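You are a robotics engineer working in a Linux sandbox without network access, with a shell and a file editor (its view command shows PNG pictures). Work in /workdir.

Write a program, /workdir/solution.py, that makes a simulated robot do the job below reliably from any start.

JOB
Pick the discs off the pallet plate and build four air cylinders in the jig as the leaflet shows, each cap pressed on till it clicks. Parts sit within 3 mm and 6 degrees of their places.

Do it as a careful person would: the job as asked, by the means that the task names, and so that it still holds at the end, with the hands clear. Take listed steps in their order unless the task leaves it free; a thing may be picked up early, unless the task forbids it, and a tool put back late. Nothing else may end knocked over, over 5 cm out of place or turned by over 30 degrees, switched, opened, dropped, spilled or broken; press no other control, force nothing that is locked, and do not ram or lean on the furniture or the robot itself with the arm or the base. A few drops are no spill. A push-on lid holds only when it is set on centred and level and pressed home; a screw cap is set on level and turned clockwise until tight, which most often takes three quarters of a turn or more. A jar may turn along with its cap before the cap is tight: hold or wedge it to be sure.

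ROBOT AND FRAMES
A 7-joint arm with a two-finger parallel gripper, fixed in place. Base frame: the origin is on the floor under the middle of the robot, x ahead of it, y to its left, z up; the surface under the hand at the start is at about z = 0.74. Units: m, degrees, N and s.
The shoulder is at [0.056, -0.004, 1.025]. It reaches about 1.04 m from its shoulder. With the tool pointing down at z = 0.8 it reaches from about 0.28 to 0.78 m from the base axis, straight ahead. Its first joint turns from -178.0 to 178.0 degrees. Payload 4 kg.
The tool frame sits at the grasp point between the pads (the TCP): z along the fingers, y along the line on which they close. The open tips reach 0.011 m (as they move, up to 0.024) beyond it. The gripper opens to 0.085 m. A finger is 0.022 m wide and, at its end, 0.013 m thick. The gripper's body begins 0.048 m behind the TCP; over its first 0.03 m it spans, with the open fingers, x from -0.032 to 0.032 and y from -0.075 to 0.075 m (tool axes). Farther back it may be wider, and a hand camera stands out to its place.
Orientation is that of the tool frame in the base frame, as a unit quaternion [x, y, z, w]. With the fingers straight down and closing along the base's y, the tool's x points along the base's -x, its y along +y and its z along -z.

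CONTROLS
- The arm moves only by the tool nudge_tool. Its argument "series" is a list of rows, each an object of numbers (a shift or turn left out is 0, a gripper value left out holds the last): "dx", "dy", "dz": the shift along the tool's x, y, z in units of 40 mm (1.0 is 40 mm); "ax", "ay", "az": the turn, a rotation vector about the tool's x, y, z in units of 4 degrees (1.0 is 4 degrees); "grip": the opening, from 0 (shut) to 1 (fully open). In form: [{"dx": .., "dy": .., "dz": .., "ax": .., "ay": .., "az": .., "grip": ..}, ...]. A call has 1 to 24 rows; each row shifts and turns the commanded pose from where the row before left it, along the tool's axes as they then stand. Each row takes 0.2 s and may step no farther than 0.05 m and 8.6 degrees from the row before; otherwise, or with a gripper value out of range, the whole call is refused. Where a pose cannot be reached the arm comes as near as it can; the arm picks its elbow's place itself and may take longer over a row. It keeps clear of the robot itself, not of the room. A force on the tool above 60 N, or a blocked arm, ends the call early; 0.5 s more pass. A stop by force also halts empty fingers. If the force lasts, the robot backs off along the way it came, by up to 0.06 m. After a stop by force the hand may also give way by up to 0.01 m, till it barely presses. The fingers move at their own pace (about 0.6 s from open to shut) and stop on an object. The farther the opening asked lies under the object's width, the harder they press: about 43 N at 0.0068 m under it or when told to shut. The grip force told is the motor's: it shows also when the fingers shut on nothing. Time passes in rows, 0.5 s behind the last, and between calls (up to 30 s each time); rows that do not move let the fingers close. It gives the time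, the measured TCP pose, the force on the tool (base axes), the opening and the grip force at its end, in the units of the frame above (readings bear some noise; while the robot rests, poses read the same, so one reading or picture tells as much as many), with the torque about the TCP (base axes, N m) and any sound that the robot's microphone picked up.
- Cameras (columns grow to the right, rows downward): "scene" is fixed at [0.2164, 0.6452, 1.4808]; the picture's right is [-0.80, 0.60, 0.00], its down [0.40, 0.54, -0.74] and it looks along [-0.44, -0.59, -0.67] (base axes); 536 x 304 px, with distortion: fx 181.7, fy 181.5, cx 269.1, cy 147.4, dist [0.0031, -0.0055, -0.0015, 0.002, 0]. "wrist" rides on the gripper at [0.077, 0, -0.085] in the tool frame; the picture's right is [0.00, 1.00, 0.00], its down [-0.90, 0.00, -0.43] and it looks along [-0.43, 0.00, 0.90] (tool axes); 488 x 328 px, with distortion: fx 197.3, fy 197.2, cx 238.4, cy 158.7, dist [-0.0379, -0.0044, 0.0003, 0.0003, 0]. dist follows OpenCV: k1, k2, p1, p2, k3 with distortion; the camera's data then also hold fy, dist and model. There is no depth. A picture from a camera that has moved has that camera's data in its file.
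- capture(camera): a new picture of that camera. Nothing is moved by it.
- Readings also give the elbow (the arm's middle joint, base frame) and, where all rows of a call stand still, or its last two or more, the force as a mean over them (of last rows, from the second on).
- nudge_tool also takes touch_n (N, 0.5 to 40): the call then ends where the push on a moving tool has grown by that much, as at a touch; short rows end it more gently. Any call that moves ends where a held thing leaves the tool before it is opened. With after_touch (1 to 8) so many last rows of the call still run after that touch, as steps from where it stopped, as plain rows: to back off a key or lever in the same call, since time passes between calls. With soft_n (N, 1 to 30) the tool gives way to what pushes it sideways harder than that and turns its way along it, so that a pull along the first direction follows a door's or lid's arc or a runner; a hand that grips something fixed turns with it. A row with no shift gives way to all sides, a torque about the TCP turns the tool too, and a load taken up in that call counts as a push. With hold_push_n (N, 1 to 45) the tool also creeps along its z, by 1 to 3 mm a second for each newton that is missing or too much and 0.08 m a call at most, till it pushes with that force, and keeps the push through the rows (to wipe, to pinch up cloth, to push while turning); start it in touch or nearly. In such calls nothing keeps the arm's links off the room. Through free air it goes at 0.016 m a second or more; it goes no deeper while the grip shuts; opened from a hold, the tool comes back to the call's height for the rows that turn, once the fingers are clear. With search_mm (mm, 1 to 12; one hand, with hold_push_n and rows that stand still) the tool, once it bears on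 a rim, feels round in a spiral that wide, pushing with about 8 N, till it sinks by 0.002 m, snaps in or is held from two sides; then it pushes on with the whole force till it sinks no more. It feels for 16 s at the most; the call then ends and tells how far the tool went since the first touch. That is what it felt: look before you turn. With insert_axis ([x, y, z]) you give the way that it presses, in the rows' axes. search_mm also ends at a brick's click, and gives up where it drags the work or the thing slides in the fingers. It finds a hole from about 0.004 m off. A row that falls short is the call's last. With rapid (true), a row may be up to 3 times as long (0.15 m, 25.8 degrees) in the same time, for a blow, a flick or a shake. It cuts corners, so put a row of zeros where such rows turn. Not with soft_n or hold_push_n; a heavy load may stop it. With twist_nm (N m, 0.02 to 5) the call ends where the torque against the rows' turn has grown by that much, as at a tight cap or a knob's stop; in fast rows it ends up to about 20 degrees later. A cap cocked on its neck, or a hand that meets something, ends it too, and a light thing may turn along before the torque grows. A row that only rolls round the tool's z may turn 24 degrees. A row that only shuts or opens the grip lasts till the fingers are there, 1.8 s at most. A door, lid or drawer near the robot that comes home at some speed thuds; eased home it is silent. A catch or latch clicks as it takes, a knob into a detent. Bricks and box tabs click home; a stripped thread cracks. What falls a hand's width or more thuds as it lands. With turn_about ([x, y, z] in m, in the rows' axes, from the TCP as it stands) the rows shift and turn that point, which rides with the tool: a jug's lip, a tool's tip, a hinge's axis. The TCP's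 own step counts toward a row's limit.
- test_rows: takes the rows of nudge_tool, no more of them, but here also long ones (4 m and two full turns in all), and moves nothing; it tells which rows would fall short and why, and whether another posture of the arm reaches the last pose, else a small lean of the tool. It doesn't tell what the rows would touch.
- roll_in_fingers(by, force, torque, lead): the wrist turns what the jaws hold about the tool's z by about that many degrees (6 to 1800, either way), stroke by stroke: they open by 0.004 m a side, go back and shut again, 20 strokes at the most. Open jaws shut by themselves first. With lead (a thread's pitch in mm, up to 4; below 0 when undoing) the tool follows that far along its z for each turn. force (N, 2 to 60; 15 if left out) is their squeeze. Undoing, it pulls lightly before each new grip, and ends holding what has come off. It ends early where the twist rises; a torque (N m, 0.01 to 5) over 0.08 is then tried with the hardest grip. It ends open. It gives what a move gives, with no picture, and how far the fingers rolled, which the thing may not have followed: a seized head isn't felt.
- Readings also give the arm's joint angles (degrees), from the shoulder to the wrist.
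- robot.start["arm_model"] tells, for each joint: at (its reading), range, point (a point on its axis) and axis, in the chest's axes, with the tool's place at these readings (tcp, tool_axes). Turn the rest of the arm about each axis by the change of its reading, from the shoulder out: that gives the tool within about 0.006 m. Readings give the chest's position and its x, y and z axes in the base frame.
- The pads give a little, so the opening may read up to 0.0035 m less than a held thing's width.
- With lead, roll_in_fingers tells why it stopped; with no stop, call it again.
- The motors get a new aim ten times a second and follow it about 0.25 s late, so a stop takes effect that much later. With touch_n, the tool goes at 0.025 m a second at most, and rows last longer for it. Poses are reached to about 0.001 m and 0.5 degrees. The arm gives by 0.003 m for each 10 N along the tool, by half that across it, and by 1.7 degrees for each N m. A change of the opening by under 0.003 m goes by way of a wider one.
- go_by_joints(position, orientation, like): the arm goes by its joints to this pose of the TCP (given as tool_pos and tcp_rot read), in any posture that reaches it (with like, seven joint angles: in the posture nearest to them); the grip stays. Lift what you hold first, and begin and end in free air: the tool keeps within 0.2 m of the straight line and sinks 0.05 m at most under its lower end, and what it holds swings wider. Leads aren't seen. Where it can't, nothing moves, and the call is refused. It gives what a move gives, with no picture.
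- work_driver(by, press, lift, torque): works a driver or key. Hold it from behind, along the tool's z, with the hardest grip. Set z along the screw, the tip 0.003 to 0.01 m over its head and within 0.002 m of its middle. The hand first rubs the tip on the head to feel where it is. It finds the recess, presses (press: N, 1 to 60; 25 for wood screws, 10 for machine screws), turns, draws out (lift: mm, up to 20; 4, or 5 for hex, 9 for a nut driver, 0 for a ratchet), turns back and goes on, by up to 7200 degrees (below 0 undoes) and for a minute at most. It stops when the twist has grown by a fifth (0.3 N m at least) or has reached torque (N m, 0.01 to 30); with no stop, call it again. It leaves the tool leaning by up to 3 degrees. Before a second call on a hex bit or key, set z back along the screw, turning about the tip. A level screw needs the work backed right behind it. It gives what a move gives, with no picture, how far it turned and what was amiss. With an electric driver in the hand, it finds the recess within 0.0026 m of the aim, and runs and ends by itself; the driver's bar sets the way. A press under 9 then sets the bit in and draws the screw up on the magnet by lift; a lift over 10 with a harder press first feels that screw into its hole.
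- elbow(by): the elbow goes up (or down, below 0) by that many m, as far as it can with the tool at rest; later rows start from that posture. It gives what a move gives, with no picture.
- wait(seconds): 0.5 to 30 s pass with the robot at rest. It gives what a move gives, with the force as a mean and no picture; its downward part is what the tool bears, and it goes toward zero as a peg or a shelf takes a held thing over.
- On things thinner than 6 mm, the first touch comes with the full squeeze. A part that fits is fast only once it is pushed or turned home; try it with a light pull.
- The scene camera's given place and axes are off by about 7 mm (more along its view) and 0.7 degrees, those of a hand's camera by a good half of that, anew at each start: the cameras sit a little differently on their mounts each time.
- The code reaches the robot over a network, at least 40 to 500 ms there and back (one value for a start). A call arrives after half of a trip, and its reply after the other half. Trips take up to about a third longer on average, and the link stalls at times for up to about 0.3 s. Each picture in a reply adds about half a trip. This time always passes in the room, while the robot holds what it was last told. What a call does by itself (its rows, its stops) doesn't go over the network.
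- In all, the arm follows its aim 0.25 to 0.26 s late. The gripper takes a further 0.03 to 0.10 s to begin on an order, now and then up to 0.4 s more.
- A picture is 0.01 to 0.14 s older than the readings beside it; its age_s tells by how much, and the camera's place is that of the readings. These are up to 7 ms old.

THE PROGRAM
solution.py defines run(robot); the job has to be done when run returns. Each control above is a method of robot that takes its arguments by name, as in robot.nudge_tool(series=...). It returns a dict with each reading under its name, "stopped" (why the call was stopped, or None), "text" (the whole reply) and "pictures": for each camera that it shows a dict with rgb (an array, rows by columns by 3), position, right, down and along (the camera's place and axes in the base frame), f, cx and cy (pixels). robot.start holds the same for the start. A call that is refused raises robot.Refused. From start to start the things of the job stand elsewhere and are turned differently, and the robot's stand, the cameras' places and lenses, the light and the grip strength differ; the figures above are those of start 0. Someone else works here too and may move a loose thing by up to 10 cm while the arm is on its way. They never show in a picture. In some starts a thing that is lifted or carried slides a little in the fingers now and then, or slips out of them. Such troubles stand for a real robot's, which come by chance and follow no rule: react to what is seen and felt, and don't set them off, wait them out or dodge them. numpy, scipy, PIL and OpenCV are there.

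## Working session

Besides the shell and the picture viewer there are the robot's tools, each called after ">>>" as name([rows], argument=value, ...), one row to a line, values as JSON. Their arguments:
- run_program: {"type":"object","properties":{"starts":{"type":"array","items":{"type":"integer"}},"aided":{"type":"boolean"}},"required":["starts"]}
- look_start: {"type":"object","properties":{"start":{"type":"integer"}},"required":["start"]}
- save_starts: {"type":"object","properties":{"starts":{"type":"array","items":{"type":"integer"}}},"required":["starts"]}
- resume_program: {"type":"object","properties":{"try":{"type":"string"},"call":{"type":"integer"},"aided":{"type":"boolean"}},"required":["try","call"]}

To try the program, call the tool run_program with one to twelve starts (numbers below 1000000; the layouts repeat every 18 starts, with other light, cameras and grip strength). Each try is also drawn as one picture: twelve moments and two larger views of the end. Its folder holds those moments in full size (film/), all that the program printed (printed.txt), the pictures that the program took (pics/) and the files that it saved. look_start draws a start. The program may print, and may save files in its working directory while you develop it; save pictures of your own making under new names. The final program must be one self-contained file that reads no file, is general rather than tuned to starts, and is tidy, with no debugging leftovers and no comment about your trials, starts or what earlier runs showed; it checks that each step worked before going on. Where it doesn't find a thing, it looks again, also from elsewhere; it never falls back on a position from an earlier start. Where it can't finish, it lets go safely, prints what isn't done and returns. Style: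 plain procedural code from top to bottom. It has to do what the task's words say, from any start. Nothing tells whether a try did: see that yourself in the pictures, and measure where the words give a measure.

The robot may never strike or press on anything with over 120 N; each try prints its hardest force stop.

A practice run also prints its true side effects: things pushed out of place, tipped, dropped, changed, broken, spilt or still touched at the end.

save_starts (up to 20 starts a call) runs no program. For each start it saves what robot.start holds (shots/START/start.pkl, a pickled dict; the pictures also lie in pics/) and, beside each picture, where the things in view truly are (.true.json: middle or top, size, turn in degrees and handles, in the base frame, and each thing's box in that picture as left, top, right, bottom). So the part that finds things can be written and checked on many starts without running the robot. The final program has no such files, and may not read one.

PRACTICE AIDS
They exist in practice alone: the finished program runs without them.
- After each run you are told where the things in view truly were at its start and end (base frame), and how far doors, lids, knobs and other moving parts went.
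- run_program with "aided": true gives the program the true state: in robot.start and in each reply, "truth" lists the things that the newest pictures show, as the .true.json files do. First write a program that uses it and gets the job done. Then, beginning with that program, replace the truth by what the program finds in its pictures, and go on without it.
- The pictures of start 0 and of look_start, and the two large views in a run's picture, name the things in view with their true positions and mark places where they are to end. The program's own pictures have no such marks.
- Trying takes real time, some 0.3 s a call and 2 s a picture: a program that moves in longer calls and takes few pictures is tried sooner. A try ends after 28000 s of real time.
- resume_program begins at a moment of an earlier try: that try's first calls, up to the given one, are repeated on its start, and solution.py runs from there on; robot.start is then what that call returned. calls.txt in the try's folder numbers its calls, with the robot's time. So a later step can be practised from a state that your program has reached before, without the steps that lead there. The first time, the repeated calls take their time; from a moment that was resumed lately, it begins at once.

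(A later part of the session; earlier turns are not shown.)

View /workdir/v/all0.png

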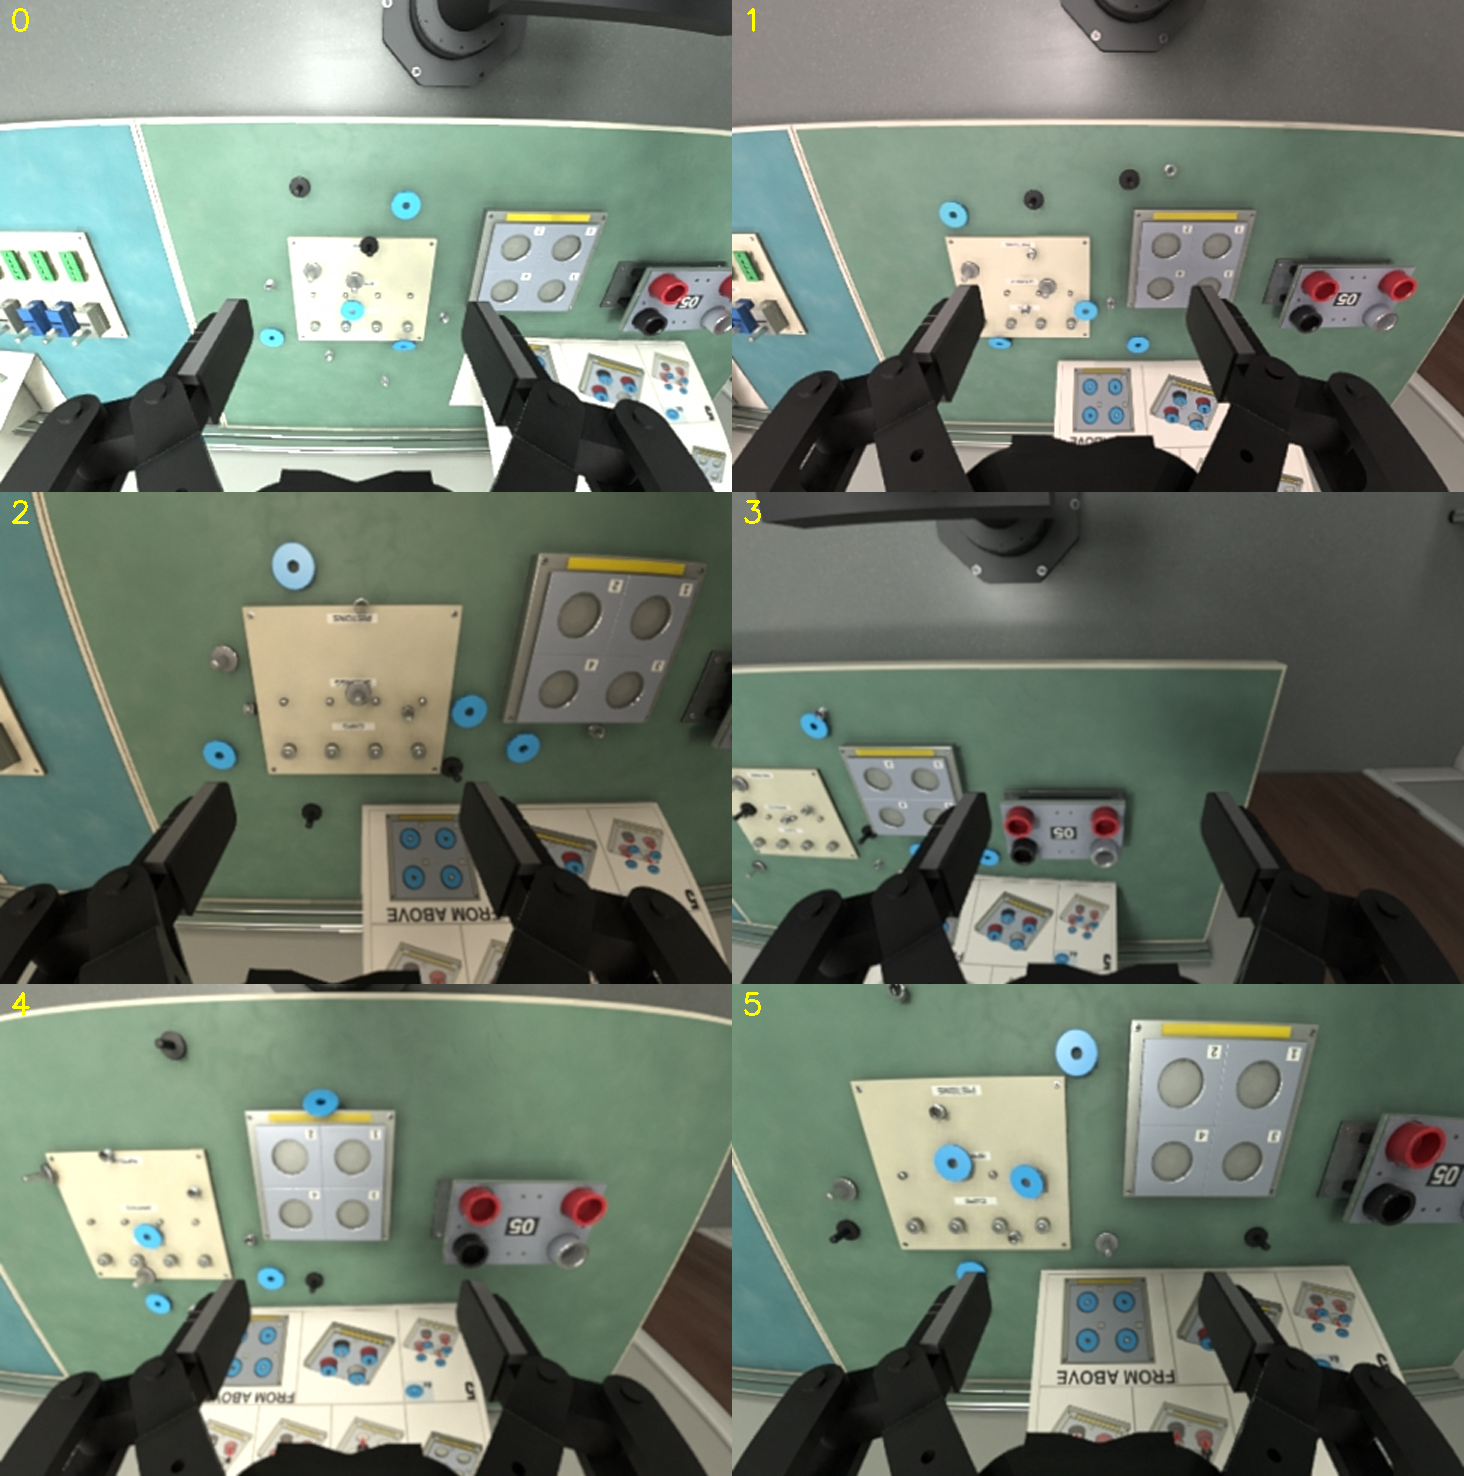

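View /workdir/v/all1.png

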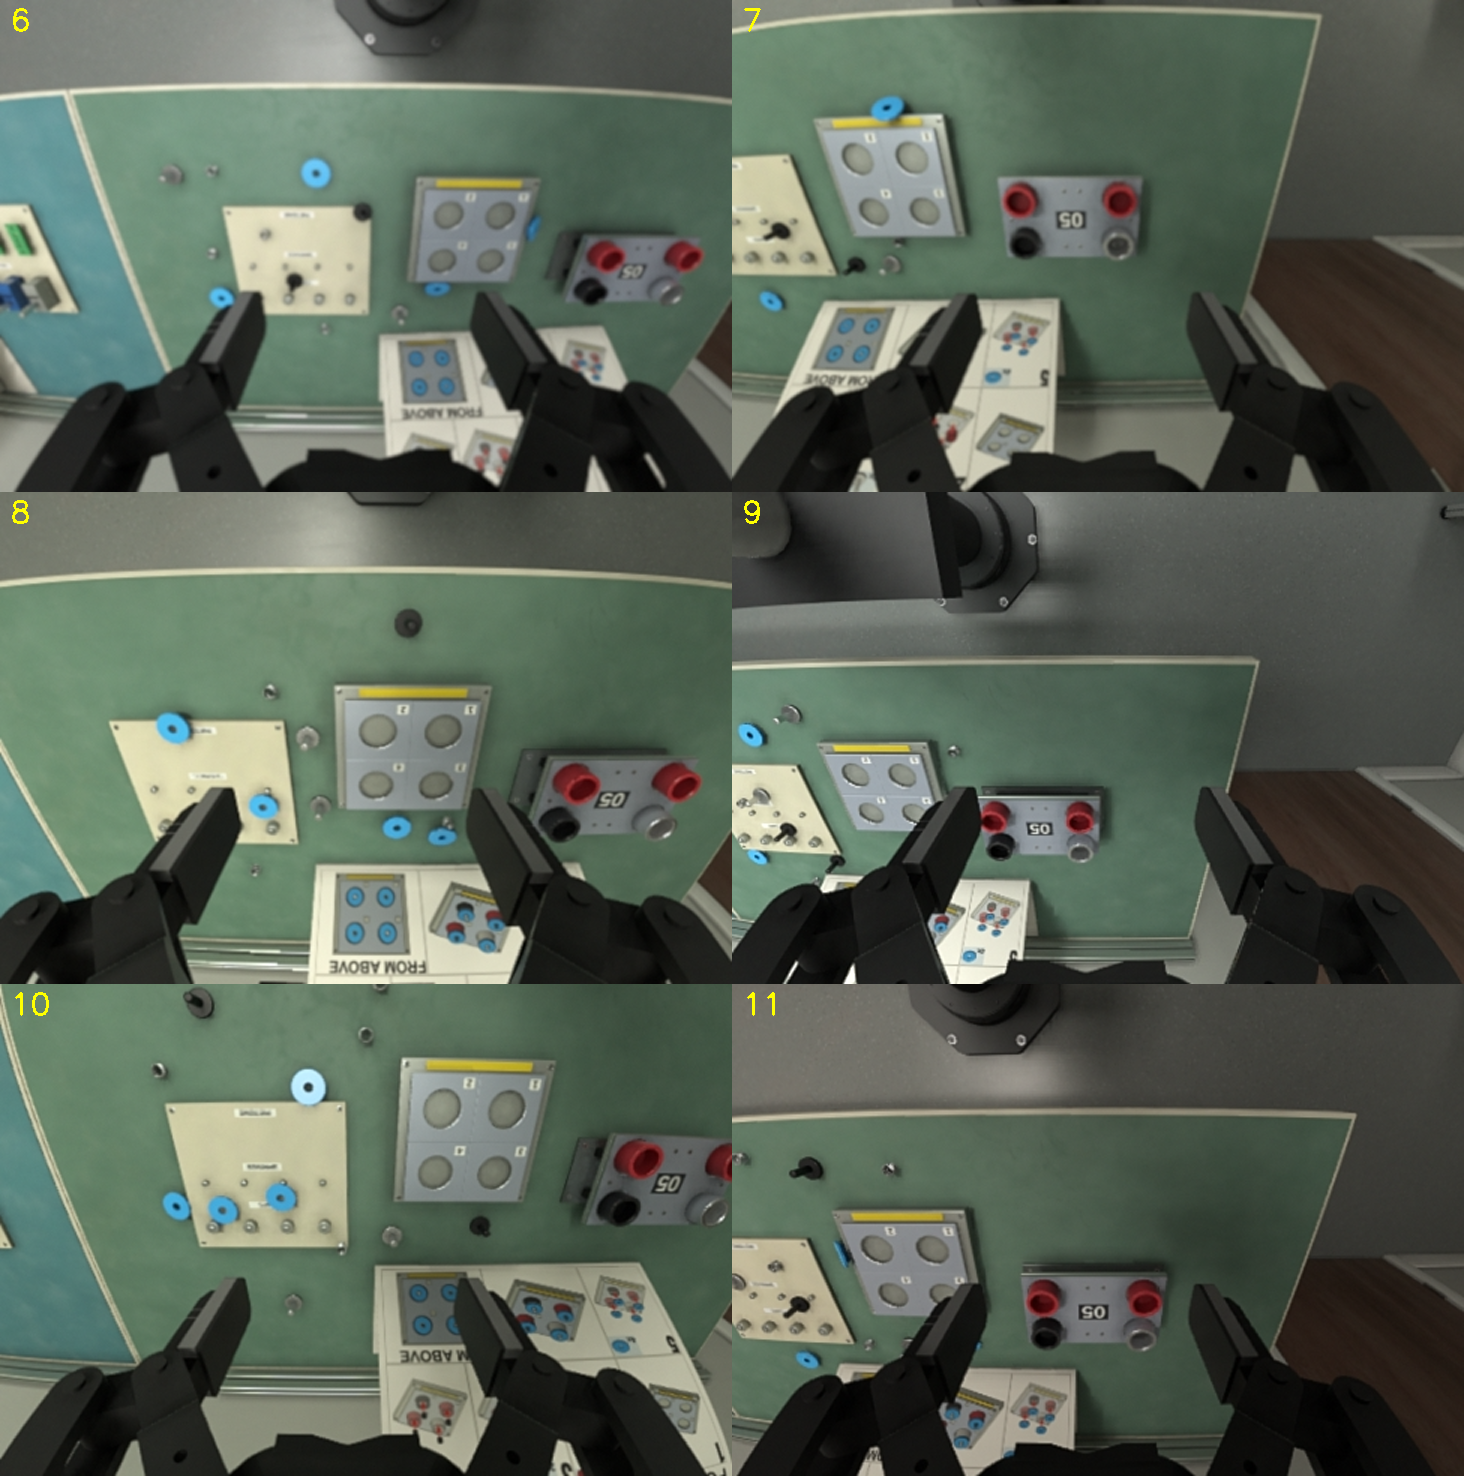

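View /workdir/v/all2.png

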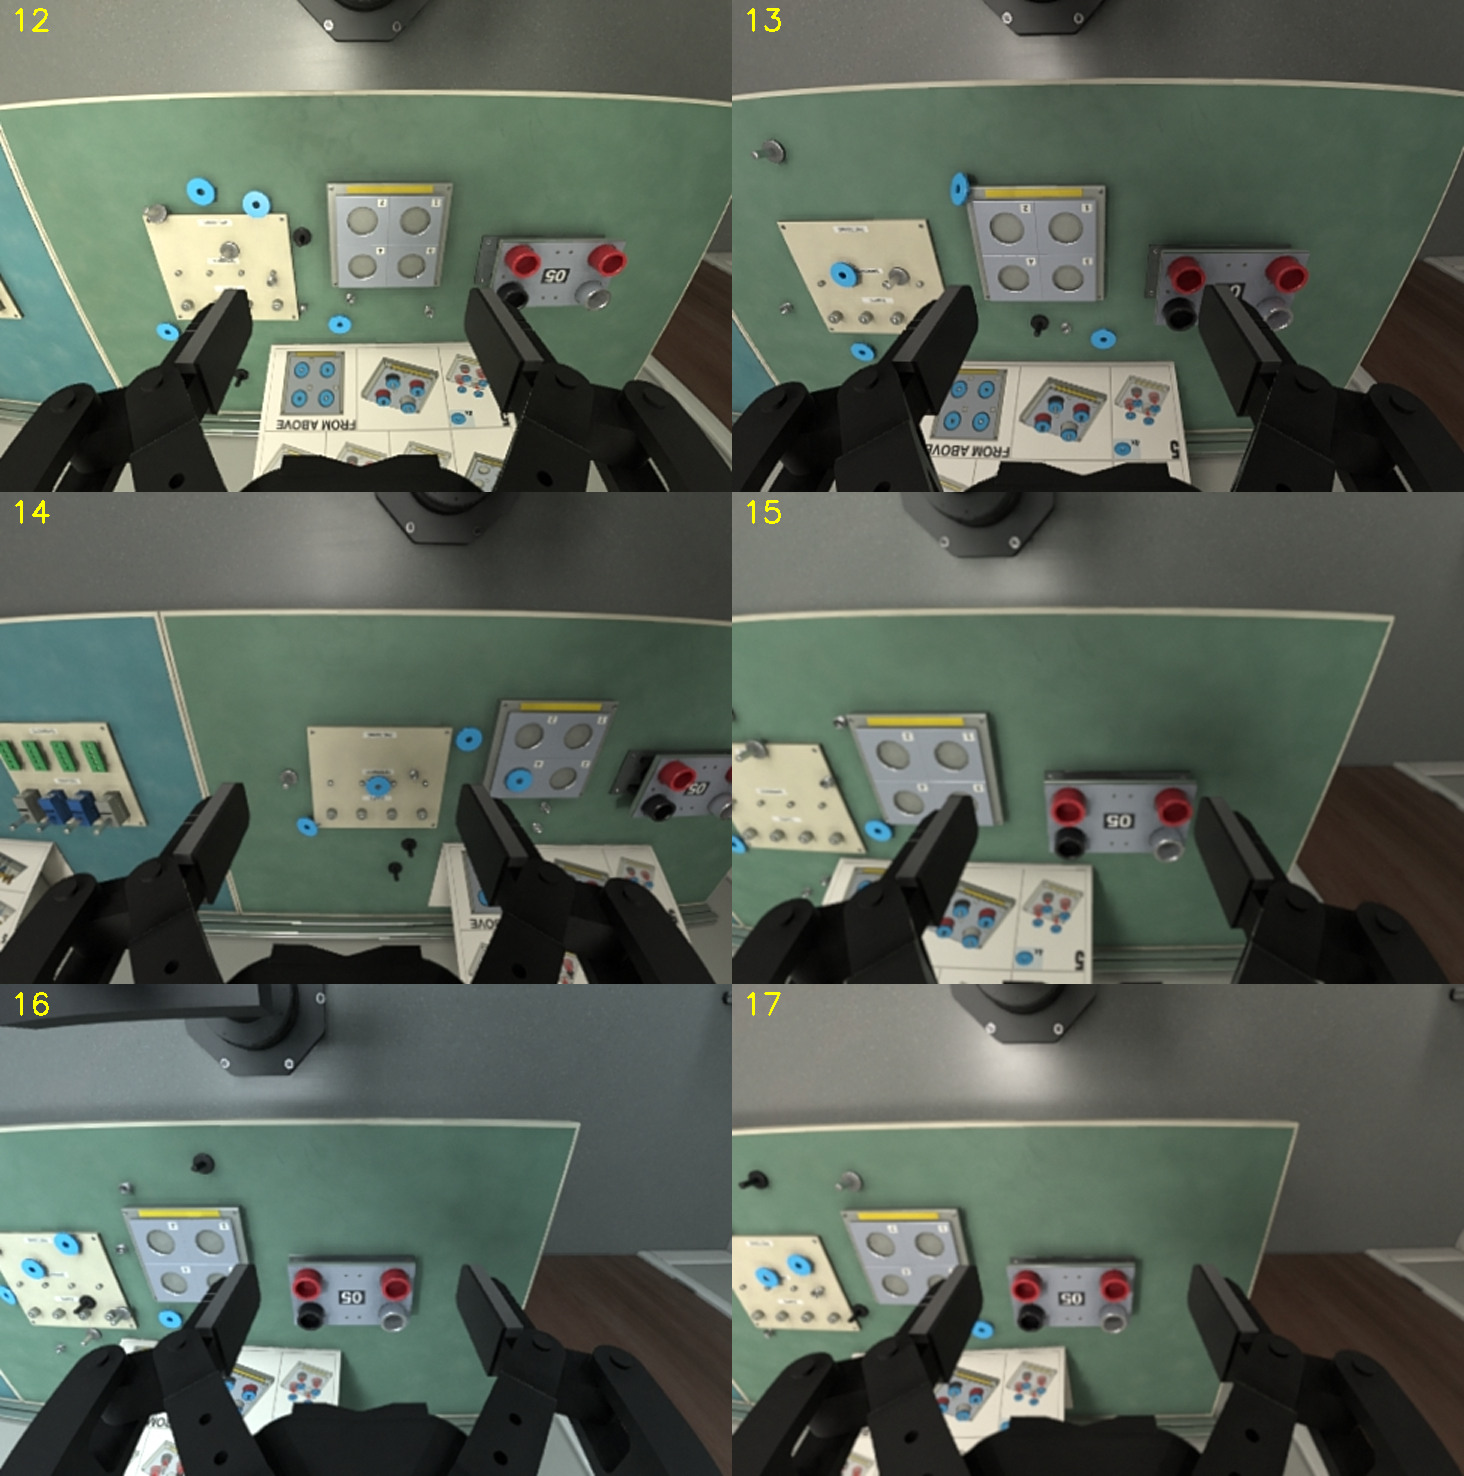

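```bash
cd /workdir; awk '/^---/{s=$2} /^  /{print s,$0}' v/log.txt | grep -v "disc" | grep -vE " 0 \[0.74, 0.7(48|71|51)\]| 0 \[0.748, 0.7(56|79|59)\]"; echo; awk '/^---/{s=$2} /^  /{print s,$0}' v/log.txt | grep "disc" | awk '{print $1,$4,$5,$6}' | awk '{a[$1]=a[$1]" "$2$3$4} END{for(i=0;i<18;i++)print i,a[i]}'; python3 -c "
import re,numpy as np
P=[]
for l in open('v/log.txt'):
    m=re.match(r\"\s+\('(cylinder cap|rod piston|return spring)', \(([^)]*)\)\",l)
    if m: P.append([float(x) for x in m.group(2).split(',')])
P=np.array(P);print(len(P),P.min(0),P.max(0), np.hypot(P[:,0],P[:,1]).max(),np.hypot(P[:,0],P[:,1]).min())
"
```

```text
0    ('cylinder cap', (0.661, -0.214, 0.75)) [0.04, 0.04, 0.008] -103.0 27 [0.735, 0.764]
1    ('cylinder cap', (0.765, -0.293, 0.749)) [0.04, 0.04, 0.008] -33.0 20 [0.735, 0.762]
2    ('return spring', (0.564, -0.309, 0.747)) [0.015, 0.015, 0.011] 178.0 90 [0.738, 0.757]
4    ('cylinder cap', (0.402, 0.022, 0.755)) [0.04, 0.04, 0.008] 144.0 50 [0.732, 0.778]
4    ('pallet plate', (0.54, 0.27, 0.767)) [0.115, 0.185, 0.044] 0.0 0 [0.745, 0.789]
4    ('rod piston', (0.483, -0.362, 0.76)) [0.029, 0.029, 0.031] -7.0 26 [0.739, 0.781]
5    ('cylinder cap', (0.54, -0.255, 0.753)) [0.04, 0.04, 0.008] 88.0 6 [0.747, 0.76]
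5    ('cylinder cap', (0.561, -0.175, 0.756)) [0.04, 0.04, 0.008] -117.0 17 [0.743, 0.768]
5    ('leaflet', (0.782, 0.041, 0.873)) [0.42, 0.193, 0.265] -90.0 0 [0.74, 1.005]
6    ('cylinder cap', (0.535, 0.116, 0.754)) [0.04, 0.04, 0.008] 74.0 46 [0.734, 0.773]
6    ('cylinder cap', (0.645, -0.016, 0.749)) [0.04, 0.04, 0.008] -171.0 24 [0.736, 0.762]
7    ('cylinder cap', (0.351, -0.062, 0.754)) [0.04, 0.04, 0.008] 83.0 49 [0.734, 0.775]
7    ('cylinder cap', (0.396, -0.368, 0.749)) [0.04, 0.04, 0.008] 178.0 22 [0.737, 0.76]
7    ('pallet plate', (0.49, 0.17, 0.767)) [0.115, 0.185, 0.044] 0.0 0 [0.745, 0.789]
8    ('cylinder cap', (0.787, 0.032, 0.747)) [0.04, 0.04, 0.008] 69.0 14 [0.738, 0.757]
8    ('pallet plate', (0.69, 0.22, 0.767)) [0.115, 0.185, 0.044] 0.0 0 [0.745, 0.789]
9    ('pallet plate', (0.49, 0.32, 0.767)) [0.115, 0.185, 0.044] 0.0 0 [0.745, 0.789]
10    ('cylinder cap', (0.39, -0.174, 0.746)) [0.04, 0.04, 0.008] -81.0 8 [0.739, 0.753]
10    ('cylinder cap', (0.523, -0.218, 0.753)) [0.04, 0.04, 0.008] 171.0 6 [0.747, 0.76]
10    ('cylinder cap', (0.539, -0.367, 0.746)) [0.04, 0.04, 0.008] -164.0 7 [0.738, 0.753]
11    ('cylinder cap', (0.524, -0.028, 0.753)) [0.04, 0.04, 0.008] 132.0 42 [0.731, 0.774]
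12    ('cylinder cap', (0.54, -0.173, 0.746)) [0.04, 0.04, 0.008] -56.0 8 [0.738, 0.754]
12    ('rod piston', (0.545, -0.323, 0.76)) [0.029, 0.029, 0.031] -17.0 33 [0.738, 0.783]
13    ('cylinder cap', (0.512, -0.021, 0.754)) [0.04, 0.04, 0.008] 147.0 46 [0.735, 0.773]
13    ('cylinder cap', (0.636, -0.221, 0.753)) [0.04, 0.04, 0.008] -64.0 6 [0.747, 0.76]
13    ('pallet plate', (0.64, 0.32, 0.767)) [0.115, 0.185, 0.044] 0.0 0 [0.745, 0.789]
14    ('cylinder cap', (0.64, -0.015, 0.761)) [0.04, 0.04, 0.008] -122.0 4 [0.755, 0.767]
14    ('cylinder cap', (0.75, -0.362, 0.748)) [0.04, 0.04, 0.008] -80.0 19 [0.737, 0.759]
16    ('cylinder cap', (0.583, -0.315, 0.746)) [0.04, 0.04, 0.008] -144.0 8 [0.738, 0.754]
17    ('cylinder cap', (0.54, -0.414, 0.746)) [0.04, 0.04, 0.008] -48.0 8 [0.738, 0.754]
17    ('pallet plate', (0.64, 0.17, 0.767)) [0.115, 0.185, 0.044] 0.0 0 [0.745, 0.789]
17    ('return spring', (0.769, -0.43, 0.747)) [0.015, 0.015, 0.011] 83.0 90 [0.738, 0.757]

0  (0.509,0.157,0.798)) (0.509,0.283,0.798)) (0.571,0.157,0.797)) (0.571,0.283,0.798))
1  (0.609,0.207,0.798)) (0.609,0.333,0.798)) (0.671,0.207,0.797)) (0.671,0.333,0.798))
2  (0.509,0.257,0.798)) (0.509,0.383,0.798)) (0.571,0.257,0.797)) (0.571,0.383,0.798))
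3  (0.559,0.157,0.798)) (0.559,0.283,0.798)) (0.621,0.157,0.797)) (0.621,0.283,0.798))
4  (0.509,0.207,0.798)) (0.509,0.333,0.798)) (0.571,0.207,0.797)) (0.571,0.333,0.798))
5  (0.509,0.207,0.798)) (0.509,0.333,0.798)) (0.571,0.207,0.797)) (0.571,0.333,0.798))
6  (0.559,0.207,0.798)) (0.559,0.333,0.798)) (0.621,0.207,0.797)) (0.621,0.333,0.798))
7  (0.459,0.107,0.798)) (0.459,0.233,0.798)) (0.521,0.107,0.797)) (0.521,0.233,0.798))
8  (0.659,0.157,0.798)) (0.659,0.283,0.798)) (0.721,0.157,0.797)) (0.721,0.283,0.798))
9  (0.459,0.257,0.798)) (0.459,0.383,0.798)) (0.521,0.257,0.797)) (0.521,0.383,0.798))
10  (0.459,0.207,0.798)) (0.459,0.333,0.798)) (0.521,0.207,0.797)) (0.521,0.333,0.798))
11  (0.559,0.257,0.798)) (0.559,0.383,0.798)) (0.621,0.257,0.797)) (0.621,0.383,0.798))
12  (0.609,0.207,0.798)) (0.609,0.333,0.798)) (0.671,0.207,0.797)) (0.671,0.333,0.798))
13  (0.609,0.257,0.798)) (0.609,0.383,0.798)) (0.671,0.257,0.797)) (0.671,0.383,0.798))
14  (0.609,0.207,0.798)) (0.609,0.333,0.798)) (0.671,0.207,0.797)) (0.671,0.333,0.798))
15  (0.559,0.307,0.798)) (0.559,0.433,0.798)) (0.621,0.307,0.797)) (0.621,0.433,0.798))
16  (0.509,0.257,0.798)) (0.509,0.383,0.798)) (0.571,0.257,0.797)) (0.571,0.383,0.798))
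17  (0.609,0.107,0.798)) (0.609,0.233,0.798)) (0.671,0.107,0.797)) (0.671,0.233,0.798))
200 [ 0.287 -0.477  0.744] [0.927 0.19  0.763] 0.9999769997354939 0.30169189581425615
```

```bash
cd /workdir; python3 -c "
import re,numpy as np
s=0
for l in open('v/log.txt'):
    if l.startswith('---'): s=l.split()[1]
    m=re.match(r\"\s+\('(cylinder cap|rod piston|return spring)', \(([^)]*)\)\",l)
    if m:
        p=[float(x) for x in m.group(2).split(',')]
        r=np.hypot(p[0]-0.06,p[1])
        if r>0.72 or r<0.33: print(s,round(r,3),l.strip())
"; grep -A16 -e '--- 14' v/log.txt
```

```text
0 0.741 ('cylinder cap', (0.651, -0.447, 0.744)) [0.04, 0.04, 0.008] 175.0 0 [0.74, 0.748]
1 0.763 ('cylinder cap', (0.765, -0.293, 0.749)) [0.04, 0.04, 0.008] -33.0 20 [0.735, 0.762]
3 0.809 ('rod piston', (0.748, -0.425, 0.755)) [0.029, 0.029, 0.031] -7.0 0 [0.74, 0.771]
4 0.313 ('rod piston', (0.338, -0.144, 0.755)) [0.029, 0.029, 0.031] 63.0 0 [0.74, 0.771]
6 0.722 ('cylinder cap', (0.671, -0.384, 0.744)) [0.04, 0.04, 0.008] 104.0 0 [0.74, 0.748]
7 0.298 ('cylinder cap', (0.351, -0.062, 0.754)) [0.04, 0.04, 0.008] 83.0 49 [0.734, 0.775]
7 0.744 ('return spring', (0.631, -0.477, 0.745)) [0.015, 0.015, 0.011] -81.0 0 [0.74, 0.751]
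8 0.728 ('cylinder cap', (0.787, 0.032, 0.747)) [0.04, 0.04, 0.008] 69.0 14 [0.738, 0.757]
8 0.844 ('return spring', (0.865, -0.255, 0.745)) [0.015, 0.015, 0.011] 137.0 0 [0.74, 0.751]
8 0.945 ('rod piston', (0.927, -0.375, 0.755)) [0.029, 0.029, 0.031] -129.0 0 [0.74, 0.771]
9 0.32 ('cylinder cap', (0.349, -0.138, 0.744)) [0.04, 0.04, 0.008] 121.0 0 [0.74, 0.748]
9 0.26 ('rod piston', (0.315, -0.052, 0.755)) [0.029, 0.029, 0.031] -55.0 0 [0.74, 0.771]
10 0.245 ('return spring', (0.287, -0.093, 0.745)) [0.015, 0.015, 0.011] 97.0 0 [0.74, 0.751]
10 0.296 ('return spring', (0.336, -0.107, 0.745)) [0.015, 0.015, 0.011] -134.0 0 [0.74, 0.751]
12 0.816 ('cylinder cap', (0.784, -0.376, 0.744)) [0.04, 0.04, 0.008] -146.0 0 [0.74, 0.748]
12 0.878 ('rod piston', (0.898, -0.261, 0.755)) [0.029, 0.029, 0.031] 93.0 0 [0.74, 0.771]
13 0.722 ('cylinder cap', (0.764, 0.159, 0.744)) [0.04, 0.04, 0.008] -129.0 0 [0.74, 0.748]
13 0.783 ('cylinder cap', (0.8, -0.257, 0.744)) [0.04, 0.04, 0.008] 95.0 0 [0.74, 0.748]
13 0.742 ('return spring', (0.708, -0.361, 0.745)) [0.015, 0.015, 0.011] 32.0 0 [0.74, 0.751]
13 0.82 ('return spring', (0.854, -0.203, 0.745)) [0.015, 0.015, 0.011] -86.0 0 [0.74, 0.751]
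14 0.779 ('cylinder cap', (0.75, -0.362, 0.748)) [0.04, 0.04, 0.008] -80.0 19 [0.737, 0.759]
14 0.761 ('rod piston', (0.8, -0.176, 0.755)) [0.029, 0.029, 0.031] 92.0 0 [0.74, 0.771]
14 0.828 ('rod piston', (0.864, -0.198, 0.755)) [0.029, 0.029, 0.031] 107.0 0 [0.74, 0.771]
15 0.733 ('return spring', (0.78, -0.136, 0.745)) [0.015, 0.015, 0.011] 167.0 0 [0.74, 0.751]
15 0.782 ('return spring', (0.818, -0.191, 0.745)) [0.015, 0.015, 0.011] 36.0 0 [0.74, 0.751]
16 0.321 ('return spring', (0.381, -0.008, 0.745)) [0.015, 0.015, 0.011] -19.0 0 [0.74, 0.751]
16 0.309 ('rod piston', (0.347, 0.115, 0.755)) [0.029, 0.029, 0.031] -67.0 0 [0.74, 0.771]
17 0.829 ('return spring', (0.769, -0.43, 0.747)) [0.015, 0.015, 0.011] 83.0 90 [0.738, 0.757]
17 0.736 ('rod piston', (0.63, -0.465, 0.755)) [0.029, 0.029, 0.031] 15.0 0 [0.74, 0.771]
--- 14
   ('cylinder cap', (0.575, -0.102, 0.744)) [0.04, 0.04, 0.008] 36.0 0 [0.74, 0.748]
   ('cylinder cap', (0.64, -0.015, 0.761)) [0.04, 0.04, 0.008] -122.0 4 [0.755, 0.767]
   ('cylinder cap', (0.658, -0.24, 0.752)) [0.04, 0.04, 0.008] 90.0 0 [0.748, 0.756]
   ('cylinder cap', (0.75, -0.362, 0.748)) [0.04, 0.04, 0.008] -80.0 19 [0.737, 0.759]
   ('cylinder disc', (0.609, 0.207, 0.798)) [0.04, 0.04, 0.025] -90.0 0 [0.786, 0.811]
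   ('cylinder disc', (0.609, 0.333, 0.798)) [0.04, 0.04, 0.025] -90.0 0 [0.786, 0.811]
   ('cylinder disc', (0.671, 0.207, 0.797)) [0.04, 0.04, 0.022] -90.0 0 [0.786, 0.808]
   ('cylinder disc', (0.671, 0.333, 0.798)) [0.04, 0.04, 0.025] -90.0 0 [0.786, 0.811]
   ('return spring', (0.636, -0.183, 0.753)) [0.015, 0.015, 0.011] -127.0 0 [0.748, 0.759]
   ('return spring', (0.71, 0.058, 0.745)) [0.015, 0.015, 0.011] 160.0 0 [0.74, 0.751]
   ('return spring', (0.757, 0.056, 0.745)) [0.015, 0.015, 0.011] 145.0 0 [0.74, 0.751]
   ('rod piston', (0.649, -0.387, 0.755)) [0.029, 0.029, 0.031] -162.0 0 [0.74, 0.771]
   ('rod piston', (0.747, -0.081, 0.755)) [0.029, 0.029, 0.031] -47.0 0 [0.74, 0.771]
   ('rod piston', (0.8, -0.176, 0.755)) [0.029, 0.029, 0.031] 92.0 0 [0.74, 0.771]
   ('rod piston', (0.864, -0.198, 0.755)) [0.029, 0.029, 0.031] 107.0 0 [0.74, 0.771]
--- 15
```

```bash
mkdir -p /workdir/dev; cd /workdir; cat > dev/base.py <<'EOF'
import numpy as np, cv2, pickle, time
from scipy.spatial.transform import Rotation as Rot

S = {}
DOWN = np.diag([-1.0, 1.0, -1.0])
def note(r):
    S['r'] = r
    S['p'] = np.array(r['tool_pos'], float)
    S['R'] = Rot.from_quat(r['tcp_rot']).as_matrix()
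    return r
def rv(v): return Rot.from_rotvec(np.radians(v)).as_matrix()
def rows_to(p0, R0, p1, R1, step=0.04, turn=8.0, grip=None):
    w = Rot.from_matrix(R0.T @ R1).as_rotvec()
    n = int(max(1, np.ceil(np.linalg.norm(p1 - p0) / step), np.ceil(np.degrees(np.linalg.norm(w)) / turn)))
    rows = []
    R = R0
    for i in range(n):
        d = R.T @ (p1 - p0) / n / 0.04
        a = np.degrees(w) / n / 4
        row = dict(dx=d[0], dy=d[1], dz=d[2], ax=a[0], ay=a[1], az=a[2])
        if grip is not None: row['grip'] = grip
        rows.append({k: float(v) for k, v in row.items()})
        R = R @ Rot.from_rotvec(w / n).as_matrix()
    return rows
def move(robot, p, R=None, step=0.04, grip=None, **kw):
    R = S['R'] if R is None else R
    rows = rows_to(S['p'], S['R'], np.array(p, float), R, step, grip=grip)
    for i in range(0, len(rows), 24):
        r = note(robot.nudge_tool(series=rows[i:i + 24], **kw))
        if r['stopped']: break
    print('move', np.round(p, 4), '->', r['tool_pos'], 'rot err', np.round(np.degrees(Rot.from_matrix(R.T @ S['R']).as_rotvec()), 2), r['stopped'], r['time_s'], r['ft_force'], r['grip_width'], r['joint angles'], list(r['pictures']))
    return r
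def shot(robot, name):
    r = robot.capture(camera='wrist')
    pickle.dump(r, open(name + '.pkl', 'wb'))
    return r
EOF
cat dev/base.py > solution.py; cat >> solution.py <<'EOF'
def run(robot):
    note(robot.start)
    r = move(robot, [0.55, 0.04, 1.0], DOWN)
    print(r['text'])
    print(r.keys())
    r = shot(robot, 'a')
    print(r['text']); print(r.keys())
    R = rv([0, -30, 0]) @ DOWN
    move(robot, [0.62, 0.04, 1.0], R)
    shot(robot, 'b')
    k = 0
    for z, x in [(1.0, 0.745), (0.885, 0.675)]:
        for y in [0.19, 0.09, -0.01, -0.11]:
            move(robot, [x, y, z], R)
            shot(robot, f'l{k}'); k += 1
        move(robot, [x - 0.05, y, z], R)
EOF
```

```text
(no output)
```

>>> run_program(starts=[5], aided=true)

```text
start 5: the program ran to its end; ended at 29 s after 22 calls; force stops 0; side effects: none; picture: runs/003_start5/film.png
truly, at the start (base frame, m): cylinder disc middle [0.509, 0.333, 0.798], turned -90.0 degrees; rod piston middle [0.629, -0.416, 0.755], turned 12.0 degrees; return spring middle [0.487, -0.261, 0.753], turned 64.0 degrees; cylinder disc middle [0.571, 0.207, 0.797], turned -90.0 degrees; rod piston middle [0.573, -0.4, 0.755], turned 43.0 degrees; return spring middle [0.379, -0.281, 0.745], turned -97.0 degrees; cylinder disc middle [0.571, 0.333, 0.798], turned -90.0 degrees; rod piston middle [0.647, -0.084, 0.755], turned -47.0 degrees; cylinder disc middle [0.509, 0.207, 0.798], turned -90.0 degrees; rod piston middle [0.64, 0.107, 0.755], turned -40.0 degrees; return spring middle [0.633, -0.198, 0.753], turned 16.0 degrees; cylinder cap middle [0.54, -0.255, 0.753], turned 88.0 degrees; cylinder cap middle [0.561, -0.175, 0.756], turned -117.0 degrees; cylinder cap middle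 [0.435, -0.118, 0.744], turned -112.0 degrees; cylinder cap middle [0.694, -0.264, 0.744], turned 135.0 degrees; leaflet middle [0.782, 0.041, 0.873], turned -90.0 degrees
truly, at the end (base frame, m): cylinder disc middle [0.509, 0.333, 0.798], turned -90.0 degrees; rod piston middle [0.629, -0.416, 0.755], turned 12.0 degrees; cylinder disc middle [0.571, 0.207, 0.797], turned -90.0 degrees; cylinder disc middle [0.571, 0.333, 0.798], turned -90.0 degrees; rod piston middle [0.647, -0.084, 0.755], turned -47.0 degrees; return spring middle [0.76, -0.256, 0.745], turned -32.0 degrees; cylinder disc middle [0.509, 0.207, 0.798], turned -90.0 degrees; rod piston middle [0.64, 0.107, 0.755], turned -40.0 degrees; return spring middle [0.633, -0.198, 0.753], turned 16.0 degrees; cylinder cap middle [0.54, -0.255, 0.753], turned 88.0 degrees; cylinder cap middle [0.561, -0.175, 0.756], turned -117.0 degrees; cylinder cap middle [0.435, -0.118, 0.744], turned -112.0 degrees; cylinder cap middle [0.694, -0.264, 0.744], turned 135.0 degrees; leaflet middle [0.782, 0.041, 0.873], turned -90.0 degrees; pallet plate middle [0.54, 0.27, 0.767], turned 0.0 degrees
96]
tcp_rot: [0.001, 1.0, -0.002, 0.0]
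ft_force: [-0.3, -0.1, 0.3]
torque: [-0.01, 0.0, 0.07]
grip_width: 0.0849
grip_force: 0.0
joint angles: [30.8, 30.7, 43.1, 81.7, -20.9, 75.8, -166.7]
elbow: [0.2506, 0.1047, 1.3823]
joints allow a turn about the tool's z of: [40.0, -360.0]
chest position: [0.0, -0.0, 1.0249]
chest axes: [[1.0, 0.0, 0.0], [0.0, 1.0, 0.0], [0.0, 0.0, 1.0]]
dict_keys(['stopped', 'text', 'time_s', 'tool_pos', 'tcp_rot', 'ft_force', 'torque', 'grip_width', 'grip_force', 'joint angles', 'elbow', "joints allow a turn about the tool's z of", 'chest position', 'chest axes', 'truth', 'pictures'])
taken
dict_keys(['stopped', 'text', 'taken', 'truth', 'pictures'])
move [0.62 0.04 1.  ] -> [0.6204, 0.0398, 1.0031] rot err [-0.36  0.09 -0.02] None 3.8 [-0.2, 0.1, 0.5] 0.0849 [38.3, 22.0, 45.4, 101.7, -29.0, 34.9, -159.1] []
move [0.745 0.19  1.   ] -> [0.7473, 0.19, 1.0001] rot err [-0.11  0.09  0.03] None 6.4 [-0.7, -0.6, 0.6] 0.0849 [45.0, 46.1, 54.8, 68.3, -39.6, 52.9, -173.9] []
move [0.745 0.09  1.   ] -> [0.7447, 0.0922, 1.0015] rot err [ 0.3  -0.13 -0.2 ] None 9.1 [0.6, 0.4, -0.4] 0.0849 [36.9, 41.4, 51.9, 75.3, -41.1, 49.1, -161.7] []
move [ 0.745 -0.01   1.   ] -> [0.7428, -0.0127, 0.9994] rot err [ 0.03 -0.02  0.11] None 11.2 [0.1, 0.2, 1.1] 0.0849 [24.4, 39.1, 47.7, 77.7, -44.2, 48.8, -148.9] []
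move [ 0.745 -0.11   1.   ] -> [0.7455, -0.1086, 0.9994] rot err [-0.08 -0.02  0.14] None 13.4 [-0.3, 1.0, 0.1] 0.0849 [11.6, 40.0, 44.3, 74.3, -47.2, 52.1, -139.1] []
move [ 0.695 -0.11   1.   ] -> [0.6959, -0.1096, 1.0002] rot err [-0.08 -0.02  0.14] None 16.0 [-0.8, -0.9, -0.3] 0.0849 [13.9, 33.6, 44.5, 85.4, -46.3, 47.6, -134.7] []
move [0.675 0.19  0.885] -> [0.6756, 0.1892, 0.8848] rot err [ 0.02 -0.02 -0.36] None 19.0 [0.6, -0.5, 0.9] 0.0849 [50.5, 45.0, 47.9, 93.7, -47.5, 29.5, -163.0] []
move [0.675 0.09  0.885] -> [0.6745, 0.0902, 0.8855] rot err [ 0.22  0.09 -0.06] None 21.8 [0.3, -0.7, -0.6] 0.0849 [37.1, 39.6, 40.8, 99.6, -51.0, 25.2, -147.4] []
move [ 0.675 -0.01   0.885] -> [0.6742, -0.0101, 0.8849] rot err [-0.19  0.2   0.17] None 23.9 [-0.1, -0.3, 0.9] 0.0849 [20.4, 36.9, 33.3, 101.2, -55.3, 25.0, -131.3] []
move [ 0.675 -0.11   0.885] -> [0.6744, -0.1122, 0.8847] rot err [-0.03 -0.38 -0.11] None 26.3 [0.3, -0.3, 0.4] 0.0849 [4.6, 37.3, 28.5, 98.9, -58.6, 28.4, -117.0] []
move [ 0.625 -0.11   0.885] -> [0.6245, -0.109, 0.8856] rot err [0.2 0.2 0.3] None 28.8 [0.5, 0.0, 0.4] 0.0849 [3.6, 32.0, 26.5, 108.1, -60.9, 24.3, -111.7] []
```

```bash
cd /workdir; ls -R runs/003_start5 | head -70; cat runs/003_start5/calls.txt | head -8 | cut -c1-300; python3 -c "
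import pickle,cv2,numpy as np,glob
d='runs/003_start5/'
import os
f=lambda n:[p for p in glob.glob(d+'**/'+n+'.pkl',recursive=True)][0]
g=lambda n:pickle.load(open(f(n),'rb'))['pictures']['wrist']['rgb'][::-1,::-1,::-1]
cv2.imwrite('v/x.png',cv2.resize(g('b'),None,fx=3,fy=3,interpolation=cv2.INTER_CUBIC))
for j in range(2):
  I=[cv2.resize(g('l%d'%(k+4*j)),None,fx=2,fy=2,interpolation=cv2.INTER_CUBIC) for k in range(4)]
  cv2.imwrite(f'v/y{j}.png',np.vstack([np.hstack(I[:2]),np.hstack(I[2:])]))
"
```

```text
runs/003_start5:
a.pkl
b.pkl
calls.txt
film
film.png
l0.pkl
l1.pkl
l2.pkl
l3.pkl
l4.pkl
l5.pkl
l6.pkl
l7.pkl
pics
printed.txt
solution.py

runs/003_start5/film:
00_0s.png
01_0s.png
02_7s.png
03_7s.png
04_12s.png
05_12s.png
06_19s.png
07_19s.png
08_25s.png
09_25s.png
10_29s.png
11_29s.png

runs/003_start5/pics:
000_scene.json
000_scene.png
000_wrist.json
000_wrist.png
002_wrist.json
002_wrist.png
004_wrist.json
004_wrist.png
007_wrist.json
007_wrist.png
009_wrist.json
009_wrist.png
011_wrist.json
011_wrist.png
014_wrist.json
014_wrist.png
018_wrist.json
018_wrist.png
020_wrist.json
020_wrist.png
022_wrist.json
022_wrist.png
025_wrist.json
025_wrist.png
1 1.6 s nudge_tool
2 2.0 s capture
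3 3.8 s nudge_tool
4 4.2 s capture
5 6.4 s nudge_tool
6 6.7 s capture
7 9.1 s nudge_tool
8 9.5 s capture
```

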